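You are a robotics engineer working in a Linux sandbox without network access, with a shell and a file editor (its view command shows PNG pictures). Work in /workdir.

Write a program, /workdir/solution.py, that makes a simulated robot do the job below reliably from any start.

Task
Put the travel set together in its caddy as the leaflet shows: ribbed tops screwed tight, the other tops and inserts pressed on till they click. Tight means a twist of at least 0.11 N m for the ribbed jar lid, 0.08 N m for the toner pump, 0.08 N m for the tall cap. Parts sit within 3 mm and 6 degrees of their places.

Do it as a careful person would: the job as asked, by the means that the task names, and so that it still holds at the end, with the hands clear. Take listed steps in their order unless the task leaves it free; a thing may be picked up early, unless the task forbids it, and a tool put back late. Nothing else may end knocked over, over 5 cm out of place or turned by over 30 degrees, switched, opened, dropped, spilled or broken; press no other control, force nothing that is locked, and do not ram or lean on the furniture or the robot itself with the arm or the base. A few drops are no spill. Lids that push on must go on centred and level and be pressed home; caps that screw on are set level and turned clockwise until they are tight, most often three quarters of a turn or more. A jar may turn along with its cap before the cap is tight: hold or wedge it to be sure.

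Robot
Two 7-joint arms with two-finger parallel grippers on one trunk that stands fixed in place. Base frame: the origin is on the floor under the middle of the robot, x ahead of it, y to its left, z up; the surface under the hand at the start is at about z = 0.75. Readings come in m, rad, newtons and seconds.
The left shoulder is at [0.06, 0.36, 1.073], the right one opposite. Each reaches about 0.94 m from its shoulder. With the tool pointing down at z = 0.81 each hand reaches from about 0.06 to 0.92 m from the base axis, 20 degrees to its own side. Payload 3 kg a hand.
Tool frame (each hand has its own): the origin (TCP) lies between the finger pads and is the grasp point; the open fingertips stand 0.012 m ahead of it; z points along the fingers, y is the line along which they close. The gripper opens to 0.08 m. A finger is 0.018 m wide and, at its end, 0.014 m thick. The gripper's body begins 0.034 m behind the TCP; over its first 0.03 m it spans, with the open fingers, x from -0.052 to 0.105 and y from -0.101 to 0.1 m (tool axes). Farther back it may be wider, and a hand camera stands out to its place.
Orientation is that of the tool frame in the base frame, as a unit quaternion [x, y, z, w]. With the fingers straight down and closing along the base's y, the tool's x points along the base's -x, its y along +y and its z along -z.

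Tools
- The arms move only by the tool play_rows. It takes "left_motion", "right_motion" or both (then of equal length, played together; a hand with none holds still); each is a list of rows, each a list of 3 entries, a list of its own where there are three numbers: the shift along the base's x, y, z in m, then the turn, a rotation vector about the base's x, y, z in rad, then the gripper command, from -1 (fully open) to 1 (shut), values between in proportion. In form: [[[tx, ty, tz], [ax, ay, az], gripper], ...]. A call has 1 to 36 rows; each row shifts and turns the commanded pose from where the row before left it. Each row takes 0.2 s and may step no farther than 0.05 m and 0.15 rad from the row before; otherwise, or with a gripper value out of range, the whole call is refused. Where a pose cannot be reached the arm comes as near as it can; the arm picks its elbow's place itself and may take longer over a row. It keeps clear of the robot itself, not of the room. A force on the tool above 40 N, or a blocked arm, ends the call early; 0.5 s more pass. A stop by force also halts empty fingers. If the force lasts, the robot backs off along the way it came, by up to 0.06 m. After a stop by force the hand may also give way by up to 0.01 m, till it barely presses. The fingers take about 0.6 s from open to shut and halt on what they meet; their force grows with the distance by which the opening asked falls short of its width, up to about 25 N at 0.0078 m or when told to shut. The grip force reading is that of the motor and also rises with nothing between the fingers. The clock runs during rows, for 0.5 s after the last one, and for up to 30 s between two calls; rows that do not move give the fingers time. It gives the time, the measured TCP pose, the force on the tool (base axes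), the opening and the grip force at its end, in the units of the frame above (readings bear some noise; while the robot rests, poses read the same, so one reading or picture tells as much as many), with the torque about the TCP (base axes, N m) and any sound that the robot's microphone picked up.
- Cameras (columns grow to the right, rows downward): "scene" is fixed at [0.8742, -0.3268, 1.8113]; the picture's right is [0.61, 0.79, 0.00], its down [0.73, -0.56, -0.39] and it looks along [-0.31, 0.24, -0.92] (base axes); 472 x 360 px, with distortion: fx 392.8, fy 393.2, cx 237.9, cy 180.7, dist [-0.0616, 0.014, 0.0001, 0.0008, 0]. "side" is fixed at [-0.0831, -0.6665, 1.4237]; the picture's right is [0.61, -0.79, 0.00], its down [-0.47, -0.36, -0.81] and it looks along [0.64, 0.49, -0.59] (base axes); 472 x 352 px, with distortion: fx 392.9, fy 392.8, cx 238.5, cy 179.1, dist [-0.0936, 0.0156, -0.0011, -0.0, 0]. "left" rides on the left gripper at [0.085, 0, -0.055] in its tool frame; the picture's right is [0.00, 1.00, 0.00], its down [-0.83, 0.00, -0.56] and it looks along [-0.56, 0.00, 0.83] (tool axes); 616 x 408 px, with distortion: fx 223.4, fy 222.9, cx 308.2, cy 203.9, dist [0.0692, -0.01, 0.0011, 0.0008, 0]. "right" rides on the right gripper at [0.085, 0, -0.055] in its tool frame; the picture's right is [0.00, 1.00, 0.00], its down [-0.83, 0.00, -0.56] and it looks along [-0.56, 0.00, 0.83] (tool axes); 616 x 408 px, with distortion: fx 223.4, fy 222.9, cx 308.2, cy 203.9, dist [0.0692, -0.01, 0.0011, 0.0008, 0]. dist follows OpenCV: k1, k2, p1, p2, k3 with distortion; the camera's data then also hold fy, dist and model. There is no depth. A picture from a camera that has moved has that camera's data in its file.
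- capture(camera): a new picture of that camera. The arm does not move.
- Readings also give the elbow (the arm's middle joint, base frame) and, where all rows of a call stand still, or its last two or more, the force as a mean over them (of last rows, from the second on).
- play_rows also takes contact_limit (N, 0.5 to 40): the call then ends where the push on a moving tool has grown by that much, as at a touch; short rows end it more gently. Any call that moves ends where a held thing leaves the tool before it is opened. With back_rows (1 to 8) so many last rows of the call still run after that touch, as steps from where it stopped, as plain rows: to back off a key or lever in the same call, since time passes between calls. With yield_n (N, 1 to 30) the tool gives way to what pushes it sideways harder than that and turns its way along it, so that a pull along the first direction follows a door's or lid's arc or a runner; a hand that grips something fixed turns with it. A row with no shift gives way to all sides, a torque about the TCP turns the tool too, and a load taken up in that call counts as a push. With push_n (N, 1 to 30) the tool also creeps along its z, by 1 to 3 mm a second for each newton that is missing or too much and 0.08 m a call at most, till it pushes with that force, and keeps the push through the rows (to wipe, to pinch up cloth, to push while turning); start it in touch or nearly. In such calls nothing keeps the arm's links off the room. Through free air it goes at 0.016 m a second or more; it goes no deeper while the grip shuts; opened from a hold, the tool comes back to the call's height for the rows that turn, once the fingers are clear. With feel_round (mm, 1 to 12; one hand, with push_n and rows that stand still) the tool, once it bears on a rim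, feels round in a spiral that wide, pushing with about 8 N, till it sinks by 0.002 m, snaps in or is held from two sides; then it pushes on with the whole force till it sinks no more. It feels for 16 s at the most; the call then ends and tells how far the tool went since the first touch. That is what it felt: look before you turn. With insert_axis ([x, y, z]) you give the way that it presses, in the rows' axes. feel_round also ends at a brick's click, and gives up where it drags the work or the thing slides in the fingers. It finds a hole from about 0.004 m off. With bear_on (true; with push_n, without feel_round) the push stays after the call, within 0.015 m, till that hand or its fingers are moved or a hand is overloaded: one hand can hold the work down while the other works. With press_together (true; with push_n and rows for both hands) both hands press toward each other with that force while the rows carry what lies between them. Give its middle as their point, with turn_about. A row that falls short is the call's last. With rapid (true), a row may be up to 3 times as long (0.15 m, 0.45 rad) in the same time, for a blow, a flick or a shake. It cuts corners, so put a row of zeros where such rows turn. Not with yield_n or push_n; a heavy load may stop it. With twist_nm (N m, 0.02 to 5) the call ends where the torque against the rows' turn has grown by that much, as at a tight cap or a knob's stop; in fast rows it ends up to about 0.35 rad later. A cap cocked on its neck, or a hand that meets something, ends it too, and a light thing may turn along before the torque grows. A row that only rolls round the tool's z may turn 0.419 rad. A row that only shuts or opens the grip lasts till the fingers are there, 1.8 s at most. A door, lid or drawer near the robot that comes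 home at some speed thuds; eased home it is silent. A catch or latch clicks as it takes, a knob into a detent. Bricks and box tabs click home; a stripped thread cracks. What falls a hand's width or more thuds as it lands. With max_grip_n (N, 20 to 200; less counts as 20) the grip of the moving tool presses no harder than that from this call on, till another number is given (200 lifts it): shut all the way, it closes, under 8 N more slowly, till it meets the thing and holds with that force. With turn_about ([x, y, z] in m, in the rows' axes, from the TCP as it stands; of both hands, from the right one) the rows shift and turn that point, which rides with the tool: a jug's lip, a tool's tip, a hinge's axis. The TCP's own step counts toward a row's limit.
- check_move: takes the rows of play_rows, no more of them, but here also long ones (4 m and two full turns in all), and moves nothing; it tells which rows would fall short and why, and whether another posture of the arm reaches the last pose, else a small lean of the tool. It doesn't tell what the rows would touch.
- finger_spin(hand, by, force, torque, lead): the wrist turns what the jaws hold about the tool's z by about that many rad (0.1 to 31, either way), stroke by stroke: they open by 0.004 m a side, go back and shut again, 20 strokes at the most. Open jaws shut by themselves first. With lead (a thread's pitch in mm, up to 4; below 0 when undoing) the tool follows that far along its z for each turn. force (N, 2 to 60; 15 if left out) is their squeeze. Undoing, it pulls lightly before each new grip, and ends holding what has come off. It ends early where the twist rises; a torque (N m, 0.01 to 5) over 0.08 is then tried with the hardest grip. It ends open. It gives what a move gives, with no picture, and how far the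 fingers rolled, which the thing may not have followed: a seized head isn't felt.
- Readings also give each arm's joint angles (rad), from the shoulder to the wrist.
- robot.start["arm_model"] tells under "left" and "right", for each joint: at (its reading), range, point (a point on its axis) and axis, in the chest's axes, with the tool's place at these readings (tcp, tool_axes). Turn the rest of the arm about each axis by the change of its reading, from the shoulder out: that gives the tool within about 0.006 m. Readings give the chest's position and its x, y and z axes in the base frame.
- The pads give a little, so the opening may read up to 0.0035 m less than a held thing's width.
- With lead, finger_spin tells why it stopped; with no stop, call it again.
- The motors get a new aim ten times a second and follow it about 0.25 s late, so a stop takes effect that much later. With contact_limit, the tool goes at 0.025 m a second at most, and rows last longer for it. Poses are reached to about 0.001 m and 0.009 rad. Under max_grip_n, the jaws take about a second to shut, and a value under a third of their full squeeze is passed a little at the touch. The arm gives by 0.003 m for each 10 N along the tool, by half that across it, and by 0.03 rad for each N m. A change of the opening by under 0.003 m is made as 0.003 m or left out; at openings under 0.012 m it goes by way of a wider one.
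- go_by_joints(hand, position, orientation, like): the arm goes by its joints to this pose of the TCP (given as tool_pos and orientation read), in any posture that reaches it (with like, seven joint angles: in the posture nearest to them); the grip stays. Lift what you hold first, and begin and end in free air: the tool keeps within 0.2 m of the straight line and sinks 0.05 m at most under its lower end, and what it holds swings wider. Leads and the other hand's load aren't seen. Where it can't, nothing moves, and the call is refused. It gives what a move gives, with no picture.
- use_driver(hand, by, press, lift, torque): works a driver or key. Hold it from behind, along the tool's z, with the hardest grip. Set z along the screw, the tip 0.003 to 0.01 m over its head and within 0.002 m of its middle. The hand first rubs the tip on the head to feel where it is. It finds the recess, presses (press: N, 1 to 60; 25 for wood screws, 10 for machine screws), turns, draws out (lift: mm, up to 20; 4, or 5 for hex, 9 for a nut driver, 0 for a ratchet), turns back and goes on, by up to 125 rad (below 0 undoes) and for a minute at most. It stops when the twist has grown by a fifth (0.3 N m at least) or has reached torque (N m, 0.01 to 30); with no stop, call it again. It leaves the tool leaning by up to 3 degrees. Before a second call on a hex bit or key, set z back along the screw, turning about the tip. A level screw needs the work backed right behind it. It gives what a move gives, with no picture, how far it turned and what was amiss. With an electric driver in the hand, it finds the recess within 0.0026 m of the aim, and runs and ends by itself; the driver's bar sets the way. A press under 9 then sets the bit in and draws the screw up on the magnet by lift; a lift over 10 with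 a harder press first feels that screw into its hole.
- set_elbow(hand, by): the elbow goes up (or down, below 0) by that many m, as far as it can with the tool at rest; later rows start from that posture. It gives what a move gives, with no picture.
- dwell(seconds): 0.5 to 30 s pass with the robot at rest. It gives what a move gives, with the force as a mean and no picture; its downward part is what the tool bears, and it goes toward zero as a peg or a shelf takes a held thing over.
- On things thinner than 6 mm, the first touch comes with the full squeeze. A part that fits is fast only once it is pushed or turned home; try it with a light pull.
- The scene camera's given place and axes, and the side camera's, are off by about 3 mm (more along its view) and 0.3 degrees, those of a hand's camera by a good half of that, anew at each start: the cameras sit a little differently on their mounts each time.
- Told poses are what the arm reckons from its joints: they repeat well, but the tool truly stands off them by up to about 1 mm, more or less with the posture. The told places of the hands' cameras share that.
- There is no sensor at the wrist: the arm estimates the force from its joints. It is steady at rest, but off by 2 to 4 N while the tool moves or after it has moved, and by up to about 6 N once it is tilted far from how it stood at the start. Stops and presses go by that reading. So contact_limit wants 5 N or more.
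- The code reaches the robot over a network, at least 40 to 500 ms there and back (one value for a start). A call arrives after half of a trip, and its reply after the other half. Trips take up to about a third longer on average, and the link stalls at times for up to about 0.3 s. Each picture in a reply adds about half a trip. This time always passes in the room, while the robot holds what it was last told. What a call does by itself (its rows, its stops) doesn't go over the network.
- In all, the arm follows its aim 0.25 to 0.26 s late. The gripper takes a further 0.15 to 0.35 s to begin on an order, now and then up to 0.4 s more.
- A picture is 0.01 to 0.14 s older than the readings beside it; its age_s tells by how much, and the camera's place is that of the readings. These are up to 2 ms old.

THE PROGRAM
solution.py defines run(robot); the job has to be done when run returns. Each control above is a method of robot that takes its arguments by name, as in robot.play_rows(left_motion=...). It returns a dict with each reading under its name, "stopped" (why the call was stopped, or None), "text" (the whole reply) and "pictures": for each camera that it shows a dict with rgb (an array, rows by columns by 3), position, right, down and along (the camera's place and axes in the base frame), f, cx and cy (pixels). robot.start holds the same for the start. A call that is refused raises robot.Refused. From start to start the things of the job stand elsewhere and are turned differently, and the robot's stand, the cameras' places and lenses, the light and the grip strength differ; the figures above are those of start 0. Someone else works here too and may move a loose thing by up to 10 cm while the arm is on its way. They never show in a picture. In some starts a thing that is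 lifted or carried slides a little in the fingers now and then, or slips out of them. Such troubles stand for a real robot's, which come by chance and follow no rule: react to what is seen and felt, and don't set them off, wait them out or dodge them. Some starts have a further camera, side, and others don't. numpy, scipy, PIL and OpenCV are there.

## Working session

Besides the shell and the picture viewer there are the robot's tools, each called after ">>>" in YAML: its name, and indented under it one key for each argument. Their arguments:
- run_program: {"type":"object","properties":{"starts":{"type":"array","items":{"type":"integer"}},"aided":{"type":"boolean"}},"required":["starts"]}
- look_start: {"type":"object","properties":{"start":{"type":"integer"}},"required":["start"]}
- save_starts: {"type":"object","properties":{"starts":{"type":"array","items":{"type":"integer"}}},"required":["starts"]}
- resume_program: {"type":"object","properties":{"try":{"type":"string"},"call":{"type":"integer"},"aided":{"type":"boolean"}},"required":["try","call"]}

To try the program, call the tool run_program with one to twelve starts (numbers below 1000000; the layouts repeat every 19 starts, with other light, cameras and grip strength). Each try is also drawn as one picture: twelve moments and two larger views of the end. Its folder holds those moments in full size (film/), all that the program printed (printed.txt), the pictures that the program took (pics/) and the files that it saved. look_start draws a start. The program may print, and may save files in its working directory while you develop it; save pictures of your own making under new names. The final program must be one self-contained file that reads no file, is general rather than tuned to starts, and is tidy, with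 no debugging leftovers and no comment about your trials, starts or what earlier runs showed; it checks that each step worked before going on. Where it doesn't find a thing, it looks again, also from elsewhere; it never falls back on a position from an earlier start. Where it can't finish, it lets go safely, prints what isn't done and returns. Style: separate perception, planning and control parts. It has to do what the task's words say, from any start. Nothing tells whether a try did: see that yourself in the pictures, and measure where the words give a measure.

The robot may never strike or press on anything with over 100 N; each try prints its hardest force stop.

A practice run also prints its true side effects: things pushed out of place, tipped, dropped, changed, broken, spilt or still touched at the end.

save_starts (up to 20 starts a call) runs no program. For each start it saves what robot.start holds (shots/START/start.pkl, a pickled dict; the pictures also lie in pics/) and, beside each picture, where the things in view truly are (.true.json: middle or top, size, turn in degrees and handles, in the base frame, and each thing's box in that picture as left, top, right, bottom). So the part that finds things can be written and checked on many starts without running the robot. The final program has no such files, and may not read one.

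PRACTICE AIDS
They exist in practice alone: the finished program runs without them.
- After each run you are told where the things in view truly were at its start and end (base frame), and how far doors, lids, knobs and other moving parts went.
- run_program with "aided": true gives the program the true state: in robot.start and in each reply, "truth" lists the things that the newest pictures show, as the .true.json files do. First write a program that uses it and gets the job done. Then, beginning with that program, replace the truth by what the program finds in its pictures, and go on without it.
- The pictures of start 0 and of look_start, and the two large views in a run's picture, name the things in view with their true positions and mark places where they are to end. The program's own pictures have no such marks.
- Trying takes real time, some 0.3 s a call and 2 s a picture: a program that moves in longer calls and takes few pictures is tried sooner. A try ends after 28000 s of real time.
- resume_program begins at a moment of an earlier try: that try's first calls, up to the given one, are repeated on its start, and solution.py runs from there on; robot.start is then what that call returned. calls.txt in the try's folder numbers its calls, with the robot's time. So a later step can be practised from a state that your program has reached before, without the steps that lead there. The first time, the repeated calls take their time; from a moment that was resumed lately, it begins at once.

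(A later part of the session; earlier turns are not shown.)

```bash
cd /workdir && cat src/d1*.py; sed -n 1,260p src/d2*.py
```

```text
# ======================================================================================================================
# Planning
# ======================================================================================================================


def waypoints(corners, step, twist):
    """Poses along straight moves from corner to corner, at most a step and a twist apart."""
    poses = [corners[0]]
    for A, B in itertools.pairwise(corners):
        size = max(np.linalg.norm(B[:3, 3] - A[:3, 3]) / step, turn_between(A, B) / twist)
        poses += [blend(A, B, t) for t in np.linspace(0, 1, int(np.ceil(size - 1e-6)) + 1)[1:]]
    return np.array(poses)


class Kinematics:
    """Forward and inverse kinematics of one arm, for many postures at once."""

    REST = np.array([0.0, 0.2, 0.0, 2.0, 0.0, 1.0, -0.785])
    REST_PULL = np.array([0.3, 0.2, 1.0, 0.1, 0.3, 0.1, 0.05])
    BALLS = np.array([0.09, 0.08, 0.08, 0.075, 0.065, 0.125])

    def __init__(self, model, chest):
        self.at = np.array(model["at"])
        self.low, self.high = np.array(model["range"]).T
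        self.points = apply(chest, model["point"])
        self.axes = unit(np.array(model["axis"]) @ chest[:3, :3].T)
        u, _, v = np.linalg.svd(np.array(model["tool_axes"]).T)
        self.tool = chest @ pose(u @ v, model["tcp"])
        self.skews = np.cross(np.eye(3)[None], self.axes[:, None])

    def forward(self, q):
        """For postures q (n x 7): points on the joints' axes, the axes, the tool's axes and its place."""
        q = np.atleast_2d(q) - self.at
        R, t = np.tile(np.eye(3), (len(q), 1, 1)), np.zeros((len(q), 3))
        points, axes = [], []
        for j, K in enumerate(self.skews):
            points.append(R @ self.points[j] + t)
            axes.append(R @ self.axes[j])
            angle = q[:, j, None, None]
            R = R @ (np.eye(3) + np.sin(angle) * K + (1 - np.cos(angle)) * (K @ K))
            t = points[-1] - R @ self.points[j]
        return np.stack(points, 1), np.stack(axes, 1), R @ self.tool[:3, :3], R @ self.tool[:3, 3] + t

    def tools(self, q):
        return np.array([pose(R, p) for R, p in zip(*self.forward(q)[2:])])

    def balls(self, q):
        """The middles of balls that enclose the arm from its elbow on; the last one encloses the gripper."""
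        points, _, R, p = self.forward(q)
        forearm = [points[:, 3] + t * (points[:, 4] - points[:, 3]) for t in np.linspace(0, 1, 4)]
        return np.stack([*forearm, p - 0.2 * R[:, :, 2], p - 0.07 * R[:, :, 2]], 1)

    def solve(self, goals, seeds, settle, rounds):
        """Postures near the seeds that reach the goals, and which of them do.

        With settle they also move toward a relaxed posture; without it they change as little as they can, as the
        arm's own controller does.
        """
        q = np.array(np.atleast_2d(seeds), float)
        goals = np.broadcast_to(np.reshape(goals, (-1, 4, 4)), (len(q), 4, 4))
        for i in range(rounds + 1):
            points, axes, R, p = self.forward(q)
            error = np.c_[goals[:, :3, 3] - p, 0.3 * rotvec_of(goals[:, :3, :3] @ R.transpose(0, 2, 1))]
            size = np.linalg.norm(error, axis=1)
            settling = settle and i < rounds - 6
            if i == rounds or (size.max(initial=0) < 5e-4 and not settling):
                return q, size < 2e-3
            J = np.concatenate([np.cross(axes, p[:, None] - points), 0.3 * axes], 2).transpose(0, 2, 1)
            damping = (1e-5 + 0.02 * size[:, None, None]) * np.eye(6)
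            solver = J.transpose(0, 2, 1) @ np.linalg.inv(J @ J.transpose(0, 2, 1) + damping)
            free = np.zeros_like(q)
            if settling:
                free = self.REST_PULL * (self.REST - q) * 0.4
                free += 1.5 * (np.maximum(self.low + 0.4 - q, 0) - np.maximum(q - self.high + 0.4, 0))
            step = free + (solver @ (error - (J @ free[..., None])[..., 0])[..., None])[..., 0]
            step /= np.maximum(1, np.abs(step).max(1, keepdims=True) / 0.5)
            q = np.clip(q + step, self.low, self.high)

    def slack(self, q):
        """How far each posture is from its nearest joint limit, or from a stretched elbow.

        The bend of the elbow follows from the tool's distance alone, so it needs less reserve."""
        return np.minimum((np.minimum(q - self.low, self.high - q) * [1, 1, 1, 2, 1, 1, 1]).min(-1), q[..., 3] - 0.7)

    def seeds(self, goals):
        """Postures at rest, with the shoulder and the wrist turned toward the goals."""
        seeds = np.tile(self.REST, (len(goals), 1))
        away = goals[:, :3, 3] - 0.2 * goals[:, :3, 2] - self.points[0]
        seeds[:, 0] = np.clip(self.axes[0, 2] * np.arctan2(away[:, 1], away[:, 0]), -2, 2)
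        _, axes, R, _ = self.forward(seeds)
        roll = np.einsum("ni,ni->n", rotvec_of(goals[:, :3, :3] @ R.transpose(0, 2, 1)), axes[:, 6])
        seeds[:, 6] = np.clip(seeds[:, 6] + roll, self.low[6], self.high[6])
        return seeds

    def relaxed(self, goals, bound_for=None):
        """For each goal a relaxed posture that reaches it, and its slack (below 0 where there is none).

        On the way to another pose, the postures are like the one for that."""
        goals = np.reshape(goals, (-1, 4, 4))
        seeds = self.seeds(goals) if bound_for is None else np.repeat(self.relaxed(bound_for)[0], len(goals), 0)
        q, reached = self.solve(goals, seeds, True, 30 if bound_for is None else 12)
        return q, np.where(reached, self.slack(q), -1.0)

    def follow(self, q, corners):
        """The postures that the arm goes through on straight moves, or None if it runs into a limit."""
        postures, least = [q], min(0.1, self.slack(q) - 0.02)
        for goal in waypoints(corners, 0.06, 0.3)[1:]:
            (q,), (reached,) = self.solve(goal, q, False, 8)
            if not reached or self.slack(q) < least:
                return None
            postures.append(q)
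        return np.array(postures)


ROOMY = 15 * MM
FINGER_PLAY = 9 * MM
WIDE_PLAY = 32 * MM  # opening that far strips off a part that clings to a pad
PAD_MIDDLE = 3 * MM
STEEPEST = 56 * DEG
PARKED = {hand: pose(pointing_down(side * 40 * DEG), [0.42, side * 0.62, 1.1]) for hand, side in zip(HANDS, (1, -1))}


def hull(opening, sweep=0.0, load=None, grip=None):
    """Boxes round a hand with their safety margins, drawn back by the sweep, and round the load that it grips."""
    margins = np.array([1.2, 1.2, 2, 2, 2, 2, 3, 3, 3, 5, 5, 3, 3]) * MM
    boxes = gripper_boxes(opening) + margins[:, None, None] * np.array([-1, 1])[:, None]
    boxes[:, 0, 2] -= sweep
    if load:
        cloud = SHAPES[load].sparse_cloud
        slices = np.array_split(apply(grip.pose, cloud[np.argsort(cloud[:, 2])]), 4)
        boxes = np.vstack([boxes, [(points.min(0), points.max(0)) for points in slices]])
    return boxes


def box_corners(boxes):
    return np.array([corner for box in boxes for corner in itertools.product(*box.T)])


def distance_to_boxes(points, tools, boxes):
    """For each tool pose, how far the points stay from the boxes that ride on it, up to ROOMY."""
    least = np.full(len(tools), ROOMY)
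    middles, halves = boxes.mean(1).astype(np.float32), (np.diff(boxes, axis=1)[:, 0] / 2).astype(np.float32)
    for chunk in (slice(first, first + 24) for first in range(0, len(tools), 24)):
        R, t = tools[chunk, :3, :3], tools[chunk, :3, 3]
        centres, extents = middles @ R.transpose(0, 2, 1) + t[:, None], (halves + ROOMY) @ np.abs(R).transpose(0, 2, 1)
        for middle, half, low, high in zip(middles, halves, (centres - extents).min(0), (centres + extents).max(0)):
            near = points[((points > low) & (points < high)).all(1)]
            if len(near):
                local = R.transpose(0, 2, 1).astype(np.float32) @ (near.T - t[..., None]).astype(np.float32)
                least[chunk] = np.minimum(least[chunk], (np.abs(local - middle[:, None]) - half[:, None]).max(1).min(1))
    return least


def crowding(room):
    """The cost of having only so much room."""
    return np.where(room < 0, np.inf, 3 * (1 - room / ROOMY) ** 2)


def lean_of(tools):
    return np.arccos(np.clip(-tools[..., 2, 2], -1, 1))


def resting(shape, spot, yaw, slant):
    """The pose of a shape that is slanted, then turned about the vertical, and touches the ground over the spot."""
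    R = turn(yaw * UP) @ turn([0, slant, 0])
    return pose(R, spot + resting_heights(shape, R[None]) * UP - R @ shape.heart)


def standoff(name):
    """How far from its grasp a hand is clear of the part."""
    return max(45 * MM, SHAPES[name].height - STEPS[name].hold + 32 * MM)


@dataclass(eq=False)
class Grip:
    """A way to hold a part: its pose in the tool frame, its width between the fingers, and a cost."""

    pose: np.ndarray
    width: float
    cost: float = 0.0

    def displaced(self, error):
        """The grip that comes about if the part is off by a small motion; the jaws undo some of that."""
        return Grip(pose(turn(rotvec_of(error[:3, :3]) * [0, 1, 0]), error[:3, 3] * [1, 0, 1]) @ self.pose, self.width)


def grip_across(lean, height, aside, width, cost):
    """A grip across the part's axis: the pads' middle is at that height, and so far off the axis toward the hand."""
    tool = pose(pointing_down(0, lean), [np.sign(lean) * aside, 0, height])
    return Grip(inverse(backed_off(tool, PAD_MIDDLE)), width, cost + (aside / (7 * MM)) ** 2)


@cache
def standing_grips(name, straight):
    """The ways to hold a standing part: straight along its axis, or also at a slant."""
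    step = STEPS[name]
    tall = SHAPES[name].width(step.hold - MM, 2.5 * MM) > step.width - MM
    return [grip_across(lean * DEG, step.hold - PAD_MIDDLE + higher * MM, 0, step.width, 0.2 * higher)
            for lean in ([0] if straight else [0, -15, 15, -28, 30, 45]) for higher in (0, 2.5, 5)[:2 + (tall and lean != 0)]]


@cache
def lying_grips(name):
    """The ways to hold a lying part: across it wherever its wall is even, and from end to end if it is short."""
    shape, best = SHAPES[name], STEPS[name].hold - PAD_MIDDLE
    asides, found = np.array([0, 2.5, 5, 7]) * MM, []
    for height in (best + 4 * MM, best, *np.arange(best - 6 * MM, 4 * MM, -12 * MM)):
        width = shape.width(height, 12 * MM)
        if shape.width(height, 6 * MM) > width - MM:
            cost = np.sqrt(abs(height - best) / (20 * MM)) + (abs(width - STEPS[name].width) > 2 * MM)
            found += [grip_across(way * lean * DEG, height, aside, width, cost) for way in (-1, 1) for aside in asides
                      for lean in (0, 15, 25, 35, 40, 45, 50, 55, 60, 75, 90, 105, 120, 135)]
    if shape.height < 0.07 and name != "lip balm":
        for flip, aside in itertools.product((1, -1), asides):
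            tool = pose(turn([0, np.pi / 2, 0]) @ pointing_down(flip * np.pi / 2), [aside, 0, shape.height / 2])
            found.append(Grip(inverse(backed_off(tool, PAD_MIDDLE)), shape.height, 2.5 + (aside / (7 * MM)) ** 2))
    return found


@dataclass
class Goals:
    """Poses in which a part may be left, with their costs, and the things that the hand may come close to there."""

    kind: str  # "seat", "floor", or for hanging the pump "stand" or "neck"
    poses: np.ndarray
    costs: np.ndarray
    near: tuple = ()


@dataclass
class Transfer:
    """A plan to pick a part up: with which hand, how the part's frame lies in it, and where it is to go."""

    name: str
    hand: str
    tool: np.ndarray
    grip: Grip
    goals: Goals


@dataclass
class Shove:
    """A plan to push a part along with the shut fingers, from a tool pose beside it."""

    name: str
    hand: str
    tool: np.ndarray
    shift: np.ndarray


@dataclass
class Route:
    """Straight moves, then perhaps a swing by the joints into a posture, and straight moves on from there."""

    first: list
    posture: np.ndarray = None
    then: list = ()


class Planner:
    """Chooses grasps, places, viewpoints and routes that keep an arm clear of the scene and of the parked arm."""

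    def __init__(self, scene, kinematics):
        self.scene, self.kinematics = scene, kinematics
        self.parked = {hand: arm.balls(arm.relaxed(PARKED[hand])[0])[0] for hand, arm in kinematics.items()}
        self.tried = []

    def room(self, tools, boxes, ignore=()):
        """How far a hand stays from the things of the scene at each pose; below 0 if it touches them or the table."""
        corners = box_corners(boxes) @ tools[:, :3, :3].transpose(0, 2, 1) + tools[:, None, :3, 3]
        above = (corners[..., 2] - floor_under(corners, self.scene.mats, 4 * MM)).min(1)
        room = np.where(above < 0, above, ROOMY)
        room[above >= 0] = distance_to_boxes(self.scene.obstacles(ignore), tools[above >= 0], boxes)
        return room

    def arm_clear(self, hand, postures):
        """Which postures keep the arm off the table, the leaflet and the parked arm."""
        balls, radii = self.kinematics[hand].balls(postures), Kinematics.BALLS
        other = self.parked[HANDS[hand == "left"]]
        gaps = np.linalg.norm(balls[:, :, None] - other, axis=3) - radii[:, None] - radii
        clear = (gaps.min((1, 2)) > 0.01) & (balls[:, :-1, 2] - radii[:-1] > TABLE + 0.03).all(1)
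        for shape, T in self.scene.things():
            if shape.reach > 0.04:
                clear &= (shape.distance(apply(inverse(T), balls[:, :-1])) > radii[:-1]).all(1)
        return clear

    def lifted(self, hand, T, height):
        """The pose raised to that height; at the limits of the arm's reach it also moves away from them."""
        wrist = (backed_off(T, 0.21)[:3, 3] - self.kinematics[hand].points[0]) * [1, 1, 0]
        rise, reach = max(height - T[2, 3], 0), np.linalg.norm(wrist)
        return shifted(T, rise * UP + np.clip(np.clip(reach, 0.35, 0.78) - reach, -rise, rise) * wrist / reach)

    def strain(self, hand, tools, bound_for=None):
        """The cost of reaching each pose and of rising from it, and the postures for it."""
        arm = self.kinematics[hand]
        postures, slack = arm.relaxed(tools, bound_for)
        hovers = [backed_off(T, 0.055) for T in tools]
        for away in (hovers, [raised(T, 0.02) for T in tools], [self.lifted(hand, T, 0.93) for T in hovers]):
            moved, reached = arm.solve(away, postures, False, 10)
            slack = np.minimum(slack, np.where(reached, arm.slack(moved), -1))
        fine = (slack > 0.15) & self.arm_clear(hand, postures)
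        return np.where(fine, 8 * np.maximum(0.6 - slack, 0) ** 2, np.inf), postures

    def grasps(self, name, straight):
        """The tool poses that grasp a part where it is, with their grips and costs."""
        shape, T = SHAPES[name], self.scene.poses[name]
        standing = tilt_of(T) < 30 * DEG
        frames = spun(T, 4) if shape.square else spun(T @ pose(turn(heading(T[2, :3]) * UP)), 36 if standing else 48)
        if name == "roller ball" and straight:
            slants = [turned_about(T, slant * DEG * level(way * DEG), apply(T, shape.heart))
                      for slant in (15, 30) for way in range(0, 360, 45)]
            frames = np.vstack([frames, *(spun(slanted, 24) for slanted in slants)])
        kinds = standing_grips(name, straight) if standing else lying_grips(name)
        tools = np.vstack([frames @ inverse(grip.pose) for grip in kinds])
        kinds = np.repeat(kinds, len(frames))
        keep = (lean_of(tools) < STEEPEST) & (np.abs(tools[:, 2, 1]) < np.sin(24 * DEG))
        tools, kinds = tools[keep], kinds[keep]
        costs = np.array([grip.cost for grip in kinds]) + lean_of(tools) ** 2 + (not straight) * 3 * np.abs(tools[:, 2, 1])
        for earlier in self.tried:
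            costs += 3 * (np.abs(tools - earlier).max((1, 2)) < 0.6) * (np.abs(tools - earlier)[:, :3, 3].max(1) < 10 * MM)
        widths = np.round([grip.width for grip in kinds], 3)
        for width in set(widths):
            boxes, alike = hull(min(width + FINGER_PLAY, 0.08), standoff(name)), np.flatnonzero(widths == width)
            costs[alike] += crowding(self.room(tools[alike], boxes, (name,)))
            alike = alike[np.isfinite(costs[alike])]
            costs[alike[distance_to_boxes(apply(T, shape.sparse_cloud), tools[alike], boxes) < -MM]] = np.inf
        keep = np.isfinite(costs)
        return tools[keep], kinds[keep], costs[keep]

    def socket(self, name, kind):
        """The part's place in the caddy, or where the pump hangs until it is taken anew."""
        poses = spun(self.scene.socket(name, kind), 4 if SHAPES[name].square else 24)
        return Goals(kind, poses, np.zeros(len(poses)), ("pump stand",) if kind == "stand" else ("caddy", *self.scene.stack(name)))

    def onward_cost(self, name, T):
        """The cost of taking a part to its seat if it stood at that pose."""
        grasp = inverse(standing_grips(name, True)[0].pose)
        seats = spun(self.scene.seat(name), 8) @ grasp
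        hands = [hand for hand in HANDS if np.isfinite(self.strain(hand, seats)[0]).any()]
        return self.grasp_costs(name, spun(T, 12) @ grasp, hands).min()

    def upright_rests(self, name, shun):
        """Places to stand a part up; it may be let go at a slant from which it settles upright."""
        shape = SHAPES[name]
        foot = shape.solids[0].profile
        tipping = min(np.arctan2(foot[foot[:, 1] == 0, 0].max() + shape.solids[0].core.min(), shape.heart[2]), 35 * DEG)
        poses, costs = [], []
        for cost, spot in self.scene.free_spots(name, shun):
            cost += min(self.onward_cost(name, pose(None, spot)), 20)
            for yaw, share in itertools.product(range(0, 360, 30), (0, -0.2, 0.2, -0.4, 0.4)):
                poses.append(resting(shape, spot, yaw * DEG, share * tipping))
                costs.append(cost + 3 * abs(share))
        return Goals("floor", np.reshape(poses, (-1, 4, 4)), np.array(costs))

    def lying_rests(self, name, shun):
        """Places to lay a part down from which it can be stood up."""
        shape, spots = SHAPES[name], self.scene.free_spots(name, shun)
        poses = np.reshape([resting(shape, spot, yaw * DEG, -np.pi / 2) for _, spot in spots for yaw in range(0, 360, 20)], (-1, 4, 4))
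        grasp = pose(pointing_down(np.pi, -45 * DEG), [8 * MM, 0, STEPS[name].hold])
        costs = np.repeat([cost for cost, _ in spots], 18) + self.grasp_costs(name, poses @ grasp, HANDS)
        return Goals("floor", np.vstack([poses, poses @ pose(turn(np.pi * UP))]), np.tile(costs, 2))

    def rests_as_held(self, name, R):
        """Places to leave a part whose axes can only be turned about the vertical."""
        shape, spots = SHAPES[name], self.scene.free_spots(name, ())
        lift, turned = resting_heights(shape, R[None]) * UP, [turn(yaw * DEG * UP) @ R for yaw in range(0, 360, 45)]
        poses = np.reshape([pose(axes, spot + lift - axes @ shape.heart) for _, spot in spots for axes in turned], (-1, 4, 4))
        return Goals("floor", poses, np.repeat([cost for cost, _ in spots], len(turned)))

    def grasp_costs(self, name, tools, hands):
        """The costs of grasping the part at these tool poses with the better of the hands."""
        ignore = (name, "pump stand") if name == "toner pump" else (name,)
        costs = crowding(self.room(tools, hull(STEPS[name].width + FINGER_PLAY, standoff(name)), ignore))
        return costs + np.min([self.strain(hand, tools)[0] for hand in hands] + [np.full(len(tools), np.inf)], axis=0)
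```

```bash
cd /workdir && sed -n 261,500p src/d2*.py; cat src/e1*.py
```

```text
    def releases(self, name, grip, goals):
        """The tool poses that leave a part so gripped at one of the goals, and their costs."""
        tools = goals.poses @ inverse(grip.pose)
        keep = (lean_of(tools) < STEEPEST) & np.isfinite(goals.costs)
        keep &= goals.kind == "floor" or abs(grip.width - STEPS[name].width) < 2 * MM
        tools, boxes = tools[keep], hull(grip.width + FINGER_PLAY, standoff(name))
        costs = goals.costs[keep] + lean_of(tools) ** 2 + crowding(self.room(tools, boxes, (name, *goals.near)))
        best = np.argsort(costs)[:min(40, np.isfinite(costs).sum())]
        return tools[best], costs[best]

    def transfer(self, name, goals):
        """The best plan that brings a part from where it is to one of the goals, or None."""
        tools, kinds, costs = self.grasps(name, goals.kind == "seat")
        plans = []
        for grip in dict.fromkeys(kinds[np.argsort(costs)]):
            picks = np.flatnonzero(kinds == grip)
            if plans and costs[picks].min() > min(cost for cost, _ in plans) - 0.5:
                break
            drops, drop_costs = self.releases(name, grip, goals)
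            for hand in HANDS if len(drops) else ():
                (pick_strain, before), (drop_strain, after) = self.strain(hand, tools[picks]), self.strain(hand, drops)
                total = (costs[picks] + pick_strain)[:, None] + drop_costs + drop_strain
                total += 0.3 * np.abs(before[:, None] - after).max(2) + 0.1 * np.abs(before - Kinematics.REST).sum(1)[:, None]
                best = picks[total.min(1).argmin()]
                if np.isfinite(total.min()):
                    plans.append((total.min(), Transfer(name, hand, tools[best], grip, goals)))
        return min(plans, key=lambda plan: plan[0])[1] if plans else None

    def release(self, hand, posture, name, grip, goals):
        """The best tool pose for leaving a held part at one of the goals, or None."""
        tools, costs = self.releases(name, grip, goals)
        if not len(tools):
            return None
        strain, postures = self.strain(hand, tools)
        costs = costs + strain + 0.5 * np.abs(postures - posture).max(1)
        return tools[costs.argmin()] if np.isfinite(costs.min()) else None

    def rests(self, name, shun=()):
        """The places for putting a part aside, away from the points to shun: upright ones first, then lying ones."""
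        if name != "toner pump":
            yield self.upright_rests(name, shun)
        elif name not in self.scene.poses or tilt_of(self.scene.poses[name]) > 30 * DEG:
            if np.isfinite(self.onward_cost(name, self.scene.socket(name, "stand"))):
                yield self.socket(name, "stand")
            elif "toner bottle" in self.scene.placed:
                yield self.socket(name, "neck")
        yield self.lying_rests(name, shun)

    def relocation(self, name, shun=()):
        """A plan that puts a part aside, or None."""
        return next(filter(None, (self.transfer(name, goals) for goals in self.rests(name, shun))), None)

    def own_move(self, name):
        """A plan that takes the part to its seat or else to a better place to start from."""
        plan = self.transfer(name, self.socket(name, "seat")) if tilt_of(self.scene.poses[name]) < 26 * DEG else None
        return plan or self.relocation(name)

    def supposing(self, changes):
        """A planner for the scene with some things elsewhere, or gone where their pose is None."""
        other = copy.copy(self)
        other.scene = copy.copy(self.scene)
        other.scene.poses = {name: T for name, T in {**self.scene.poses, **changes}.items() if T is not None}
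        return other

    def best_grasp_cost(self, name):
        tools, _, costs = (np.concatenate(both) for both in zip(self.grasps(name, True), self.grasps(name, False)))
        best = np.argsort(costs)[:150]
        return min((costs[best] + self.strain(hand, tools[best])[0]).min() for hand in HANDS) if len(best) else np.inf

    def free_run(self, name, way):
        """How far a part can slide in a direction until it meets a thing, a mat's edge or the table's."""
        shape, T, slabs = SHAPES[name], self.scene.poses[name], self.scene.slabs
        points, cloud = apply(inverse(T), self.scene.obstacles((name,))), apply(T, shape.sparse_cloud)
        gap = np.minimum(shape.distance(points), 3 * MM).min() - 3 * MM * np.linspace(0.5, 1, 26)
        for run, least in zip(np.arange(26) * 5 * MM, gap):
            inland = cv2.pointPolygonTest(self.scene.table.astype(np.float32), (apply(T, shape.heart) + run * way)[:2].tolist(), True)
            if (shape.distance(points - run * way @ T[:3, :3]).min() < least or inland < shape.reach + 0.02
                    or floor_under(cloud + run * way, slabs).max() > max(floor_under(cloud, slabs).max(), cloud[:, 2].min() + 2 * MM)):
                return run - 5 * MM
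        return run

    def pushers(self, name, way):
        """Tool poses that have the shut fingertips low down just behind a part, with a flat side toward it."""
        shape, T = SHAPES[name], self.scene.poses[name]
        cloud, heart, tips = apply(T, shape.cloud), apply(T, shape.heart), box_corners(gripper_boxes(0)[:2])
        behind = ((heart - cloud) @ way)[np.abs((cloud - heart) @ np.cross(UP, way)) < 12 * MM].max()
        tools = []
        for yaw, lean, roll, higher in itertools.product(range(0, 360, 90), (0, -20, 20, -40, 40), (0, -20, 20), (0, 0.5)):
            R = turn((heading(way) + yaw * DEG) * UP) @ turn([roll * DEG, 0, 0]) @ pointing_down(0, lean * DEG)
            place = heart - (behind + 6 * MM + (tips @ R.T @ way).max()) * way - np.cross(UP, way) * (np.cross(UP, way) @ R @ tips.mean(0))
            floor = max(floor_under(place, self.scene.slabs, 25 * MM), cloud[:, 2].min())
            place[2] = floor + 3 * MM + higher * max(heart[2] - floor, 0) - (tips @ R.T)[:, 2].min()
            tools.append(pose(R, place))
        tools = np.array(tools)
        return tools[(distance_to_boxes(cloud, tools, hull(0, standoff(name))) > 0) & (tools[:, 2, 3] < heart[2] + 18 * MM)]

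    def shove(self, name):
        """The best plan that pushes a part to where it can be grasped, or at least has more room, or None."""
        shape, T, plans = SHAPES[name], self.scene.poses[name], []
        any_way = tilt_of(T) < 30 * DEG and not shape.square
        for angle in range(0, 360, 30 if any_way else 90):
            way = level(heading(T[:3, 0 if tilt_of(T) < 30 * DEG else 2]) + angle * DEG)
            tools, run = self.pushers(name, way), self.free_run(name, way)
            costs = lean_of(tools) ** 2 + 100 * (tools[:, 2, 3] - TABLE) + crowding(self.room(tools, hull(0, standoff(name)), (name,)))
            for length in np.arange(0.02, run + MM, 0.02):
                for part in (length - 4 * MM, length + 6 * MM):
                    costs[self.room(tools + pose(np.zeros((3, 3)), part * way) - pose(np.zeros((3, 3))), hull(0), (name,)) < 0] = np.inf
                tools, costs = tools[np.isfinite(costs)], costs[np.isfinite(costs)]
                if not len(tools):
                    break
                ends, there = np.array([shifted(tool, length * way) for tool in tools]), shifted(T, length * way)
                clearance = shape.distance(apply(inverse(there), self.scene.obstacles((name,)))).min()
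                gain = min(self.supposing({name: there}).best_grasp_cost(name), 30) - 100 * min(clearance, 0.03) + 15 * length
                for hand in HANDS:
                    total = gain + costs + self.strain(hand, tools)[0] + self.strain(hand, ends)[0]
                    if np.isfinite(total.min()):
                        plans.append((total.min(), Shove(name, hand, tools[total.argmin()], (length + 6 * MM) * way)))
        return min(plans, key=lambda plan: plan[0])[1] if plans else None

    def next_move(self, name):
        """The next plan on the way to seating a part. Parts that block it, or that it would shut in, are moved first."""
        seat, place = self.scene.seat(name), self.scene.poses[name][:3, 3]
        seated = self.supposing({name: seat})
        for other in self.scene.loose_near([seat[:3, 3]], name):
            plan = np.isinf(seated.best_grasp_cost(other)) and self.relocation(other, [seat[:3, 3]])
            if plan:
                return plan
        blockers = self.scene.loose_near([place, seat[:3, 3]], name)
        for means, count in itertools.product((Planner.own_move, Planner.shove), range(len(blockers) + 1)):
            plan = means(self.supposing(dict.fromkeys(blockers[:count])), name)
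            if plan and count:
                plan = next(filter(None, (self.relocation(other, [place, seat[:3, 3]]) for other in reversed(blockers[:count]))), None)
            if plan:
                return plan
        return None

    def opening(self, name, tool, width, most=2 * FINGER_PLAY):
        """A finger opening for going round a part: up to so much more than its width, as far as there is room."""
        for opening in np.minimum(width + np.arange(most, FINGER_PLAY + MM, -FINGER_PLAY / 2), 0.08):
            if self.room(tool[None], hull(opening, standoff(name)), (name,))[0] > 2 * MM:
                return opening
        return min(width + FINGER_PLAY, 0.08)

    def still_fits(self, name, tool, opening):
        """Whether a grasp that has been adjusted keeps the hand off the other things."""
        return self.room(tool[None], hull(opening, standoff(name)), (name,))[0] > -MM

    def lift(self, name, T):
        """How far a part at that pose has to rise to be clear of the things round it."""
        points, shape = apply(inverse(T), self.scene.obstacles((name,))), SHAPES[name]
        points = points[np.linalg.norm(points - shape.middle, axis=1) < shape.reach + 0.1]
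        rises = np.arange(0.02, 0.1, 0.01)
        return next((rise for rise in rises if shape.distance(points - rise * T[2, :3]).min(initial=1) > 6 * MM), 0.1)

    def viewpoint(self, hand, posture, eye, target):
        """A tool pose that has the camera at about that place, with the target well in view, or None."""
        axes = np.array([pointing_down(yaw * DEG, lean * DEG) for yaw in range(0, 360, 20) for lean in range(0, 41, 10)])
        sight = unit(target - eye) @ (axes @ CAMERA_MOUNT[:3, :3])
        costs = 2 * (sight[:, 0] / 0.55) ** 4 + 2 * ((sight[:, 1] + 0.12) / 0.25) ** 4
        for height in (0, 0.04, 0.08):
            tools = np.array([pose(R, eye + height * UP - R @ CAMERA_MOUNT[:3, 3]) for R in axes[costs < 4]])
            if len(tools):
                strain, postures = self.strain(hand, tools)
                total = costs[costs < 4] + strain + np.abs(postures - posture).max(1)
                total[self.room(tools, hull(0.08)) < ROOMY] = np.inf
                if np.isfinite(total.min()):
                    return tools[total.argmin()]
        return None

    def second_view(self, hand, tool, target, boxes, bound_for=None):
        """A tool pose near the given one from which the camera sees the target from another side."""
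        eye = apply(tool, CAMERA_MOUNT[:3, 3])
        toward = (target - eye) * [1, 1, 0]
        nearer = toward * max(0.0, 1 - 0.025 / max(np.linalg.norm(toward), MM))
        aside = 0.07 * unit(tool[:3, 1] * [1, 1, 0])
        shifts = [nearer, aside, -aside] if np.linalg.norm(nearer) > 0.045 and lean_of(tool) < 25 * DEG else [aside, -aside]
        tools = np.array([shifted(tool, shift + height * UP) for height in (0.015, 0.045) for shift in shifts])
        fine = np.isfinite(self.strain(hand, tools, bound_for)[0]) & (self.room(tools, boxes) > 8 * MM)
        return tools[fine.argmax()] if fine.any() else raised(tool, 0.06)

    def turning_range(self, hand, posture, tool, name):
        """How far a hand round a seated part can turn about the vertical, clockwise and the other way."""
        arm, boxes = self.kinematics[hand], hull(STEPS[name].width + FINGER_PLAY)
        ranges, sense = [], np.sign(arm.forward(posture)[1][0, 6, 2])
        for way in (-1, 1):
            angles = np.arange(0, max(way * sense * (limit[6] - posture[6]) for limit in (arm.low, arm.high)) - 0.3, 5 * DEG)
            tools = np.reshape([turned_about(tool, way * angle * UP, tool[:3, 3]) for angle in angles], (-1, 4, 4))
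            blocked = np.flatnonzero(self.room(tools, boxes, (name, "caddy", *self.scene.stack(name))) < MM)
            ranges.append(max(0, (blocked[0] if len(blocked) else len(angles)) - 1) * 5 * DEG)
        return ranges

    def route(self, hand, posture, start, goal, boxes, bound_for=None):
        """A way to the goal that rises no higher than it must and ends in a good posture, or None."""
        arm = self.kinematics[hand]
        (wanted,), (slack,) = arm.relaxed(goal, bound_for)
        direct = None
        for height in np.arange(max(start[2, 3], goal[2, 3]), 1.2, 0.015):
            corners = [start, self.lifted(hand, start, height), self.lifted(hand, goal, height), goal]
            if self.room(waypoints(corners[1:3], 0.015, 0.12), boxes).min() > 0.8 * ROOMY:
                postures = arm.follow(posture, corners)
                if postures is not None and self.arm_clear(hand, postures).all():
                    direct = Route(corners[1:])
                    if np.abs(postures[-1] - wanted).max() < 0.6 and arm.slack(postures[-1]) > min(0.3, slack - 0.1):
                        return direct
                break
        return (slack > 0 and self.swing_route(hand, posture, start, wanted, goal, boxes)) or direct

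    def swing_route(self, hand, posture, start, wanted, goal, boxes):
        """A route that goes by the joints, high above the things, or None."""
        arm = self.kinematics[hand]
        for height in np.arange(0.94, 1.15, 0.05):
            leaving, landing = self.lifted(hand, start, height), self.lifted(hand, goal, height)
            up, down = arm.follow(posture, [start, leaving]), arm.follow(wanted, [goal, landing])
            if up is None or down is None:
                continue
            postures = np.linspace(up[-1], down[-1], 30)
            tools = np.array([raised(T, -0.02) for T in arm.tools(postures)])
            if self.room(tools, boxes).min() >= ROOMY and self.arm_clear(hand, postures).all():
                return Route([leaving], down[-1], [landing, goal])
        return None




# ======================================================================================================================
# Control
# ======================================================================================================================

ROWS_PER_CALL = 36
GIVE = 0.4 * MM  # how far the arm gives for each newton along the tool
TOUCH = 7


class Setback(Exception):
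    """A step did not go as planned, so the next one has to be planned anew."""


class Slip(Setback):
    """A held part has left the fingers."""

    def __init__(self, name, place):
        super().__init__(f"the {name} slipped out of the fingers")
        self.name, self.place = name, place


class ThreadFeel:
    """Tells from short turning steps under a push when a cap is tight.

    The cap then stops sinking along its thread. If its bottle is wedged, the twist rises until the fingers slip round
    the cap, and slipping fingers sink much faster than the thread would take them."""

    PITCH = 3 * MM

    def __init__(self):
        self.height, self.steps, self.tight = None, [], False

    def note(self, angle, height, torque, wedged):
        if self.height:
            self.steps.append((angle, self.height - height, torque))
        self.height = height
        if len(self.steps) > 1:
            angles, sinks, torques = np.transpose(self.steps[::-1])
            recent = np.searchsorted(np.cumsum(angles), 110 * DEG) + 1
            stalled = recent <= len(angles) and sinks[:recent].sum() < 0.45 * self.PITCH * angles[:recent].sum() / (2 * np.pi)
            self.tight = stalled or wedged and (sinks[:2].sum() > 1.2 * MM or torques[:2].min() > 0.4)


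class Arm:
    """One arm with its gripper and its camera. Moves are reckoned from its aim, the pose that it was last told."""

    def __init__(self, robot, hand):
        self.robot, self.hand = robot, hand
        self.mount, self.gain, self.offsets = CAMERA_MOUNT, np.ones(3, np.float32), []
        self.load = self.grip = None
        self.opening, self.clicked, self.parked = 0.08, False, False
        self.read(robot.start)
        self.aim = self.tool

    @property
    def boxes(self):
        return hull(self.width, 0, self.load, self.grip)

    def read(self, reply):
        self.tool = pose(Rotation.from_quat(reply[f"{self.hand}_orientation"]).as_matrix(), reply[f"{self.hand}_tool_pos"])
        self.posture = np.array(reply[f"{self.hand}_joint angles"])
        self.force, self.torque = np.array(reply[f"{self.hand}_wrist_force"]), np.array(reply[f"{self.hand}_torque"])
        self.width, self.stopped = reply[f"{self.hand}_width"], reply.get("stopped")
        self.clicked |= "snap" in str(reply.get("heard"))
        if self.load and self.width < self.grip.width - 6 * MM:
            name, self.load = self.load, None
            raise Slip(name, self.tool[:3, 3])

    def look(self):
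        """A picture from the hand's camera, whose told place is brought in line with the tool's readings."""
        picture = self.robot.capture(camera=self.hand)["pictures"][self.hand]
        view = View(picture, self.hand, self.width, self.mount, self.load and (SHAPES[self.load], self.grip.pose))
        self.offsets.append(self.tool[:3, 3] - view.tool[:3, 3])
        view.tool, view.gain = shifted(view.tool, np.mean(self.offsets, 0)), self.gain
        return view

    def calibrate(self, views):
        """Learns the camera's place and colours from pictures of the mats taken with the fingers wide open."""
        mount, support = find_mount(views)
        self.mount, self.gain = mount if support > 0.3 else self.mount, colour_gain(views)
        for view in views:
            view.recalibrate(self.mount, self.gain)

    def play(self, poses, **options):
        """Plays a row from each pose to the next, and tells whether the arm got through without a stop."""
        rows = [[(B[:3, 3] - A[:3, 3]).tolist(), rotvec_of(B[:3, :3] @ A[:3, :3].T).tolist(), 1 - self.opening / 0.04]
                for A, B in itertools.pairwise(poses)]
        self.stopped = None
        try:
            while rows and not self.stopped:
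                call, rows = rows[:ROWS_PER_CALL], rows[ROWS_PER_CALL:]
                self.read(self.robot.play_rows(**{f"{self.hand}_motion": call}, **options))
        finally:
            self.aim = self.aim_after(poses, options.get("push_n"))
        return not self.stopped

    def aim_after(self, poses, push):
        """A stop leaves the aim where the tool is, and a push below that. In free air it is drawn toward the readings,
        which scatter about it."""
        goal, gap = poses[-1], poses[-1][:3, 3] - self.tool[:3, 3]
        if self.stopped or np.linalg.norm(gap) > 12 * MM or turn_between(goal, self.tool) > 3 * DEG:
            return self.tool
        if push:
            return raised(goal, -gap[2] - GIVE * push)
        free = self.force[2] < 4 and differ(poses[0], goal)
        return blend(goal, self.tool, free * (0.3 if np.linalg.norm(gap) < 2 * MM else 0.7))

    def move(self, *corners, step=0.04, **options):
        """Moves straight from corner to corner, with a pause at each so as not to cut it."""
        legs = [waypoints(ends, step, 0.14) for ends in itertools.pairwise([self.aim, *corners]) if differ(*ends)]
        return self.play([T for leg in legs for T in leg] or [self.aim], **options)

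    def swing(self, goal, posture):
        """Goes to a pose by the joints, and tells whether the robot agreed to."""
        try:
            self.read(self.robot.go_by_joints(hand=self.hand, position=goal[:3, 3].tolist(), like=posture.tolist(),
                                              orientation=Rotation.from_matrix(goal[:3, :3]).as_quat().tolist()))
        except self.robot.Refused:
            return False
        self.aim = self.tool
        return True

    def set_opening(self, opening, **options):
        self.opening = opening
        self.play([self.aim] * 3, **options)

    def hold(self, name, grip):
        """Shuts the fingers on a part, and tells whether they met something of its width."""
        self.set_opening(0.0, max_grip_n=200)
        if abs(self.width - grip.width + 0.5 * MM) < 3 * MM:
            self.load, self.grip = name, grip
        return self.load is not None

    def let_go(self, opening):
        self.ease()
        self.load = None
        self.set_opening(opening)

    def meets(self, width):
        """Narrows the opening, and tells whether there is a thing of that width between the fingers."""
        self.set_opening(max(width - 8 * MM, 0))
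        return self.width > max(width - 4.5 * MM, 2 * MM)

    def ease(self):
        """Takes the push off that a contact has left."""
        rise = max(self.tool[2, 3] - self.aim[2, 3], GIVE * self.force[2] * (self.force[2] > 4))
        if rise > MM:
            self.move(raised(self.aim, rise))

    def press(self, forces, bottom):
        """Presses straight down, to that height at most, with one force after the other until there is a click."""
        for force in forces:
            if not self.clicked:
                self.move(raised(self.aim, bottom - self.aim[2, 3] - 1.3 * GIVE * force), step=MM, contact_limit=force)
                self.ease()

    def twist(self, angle, axis, step, **options):
        """Turns the tool about the vertical through a point, and tells by how much it did."""
        start = self.aim
        angles = np.linspace(0, angle, int(np.ceil(abs(angle) / step)) + 1)
        self.play([turned_about(start, part * UP, axis) for part in angles], **options)
        return angle / 2 + wrapped(heading(self.aim[:3, 1]) - heading(start[:3, 1]) - angle / 2)
```

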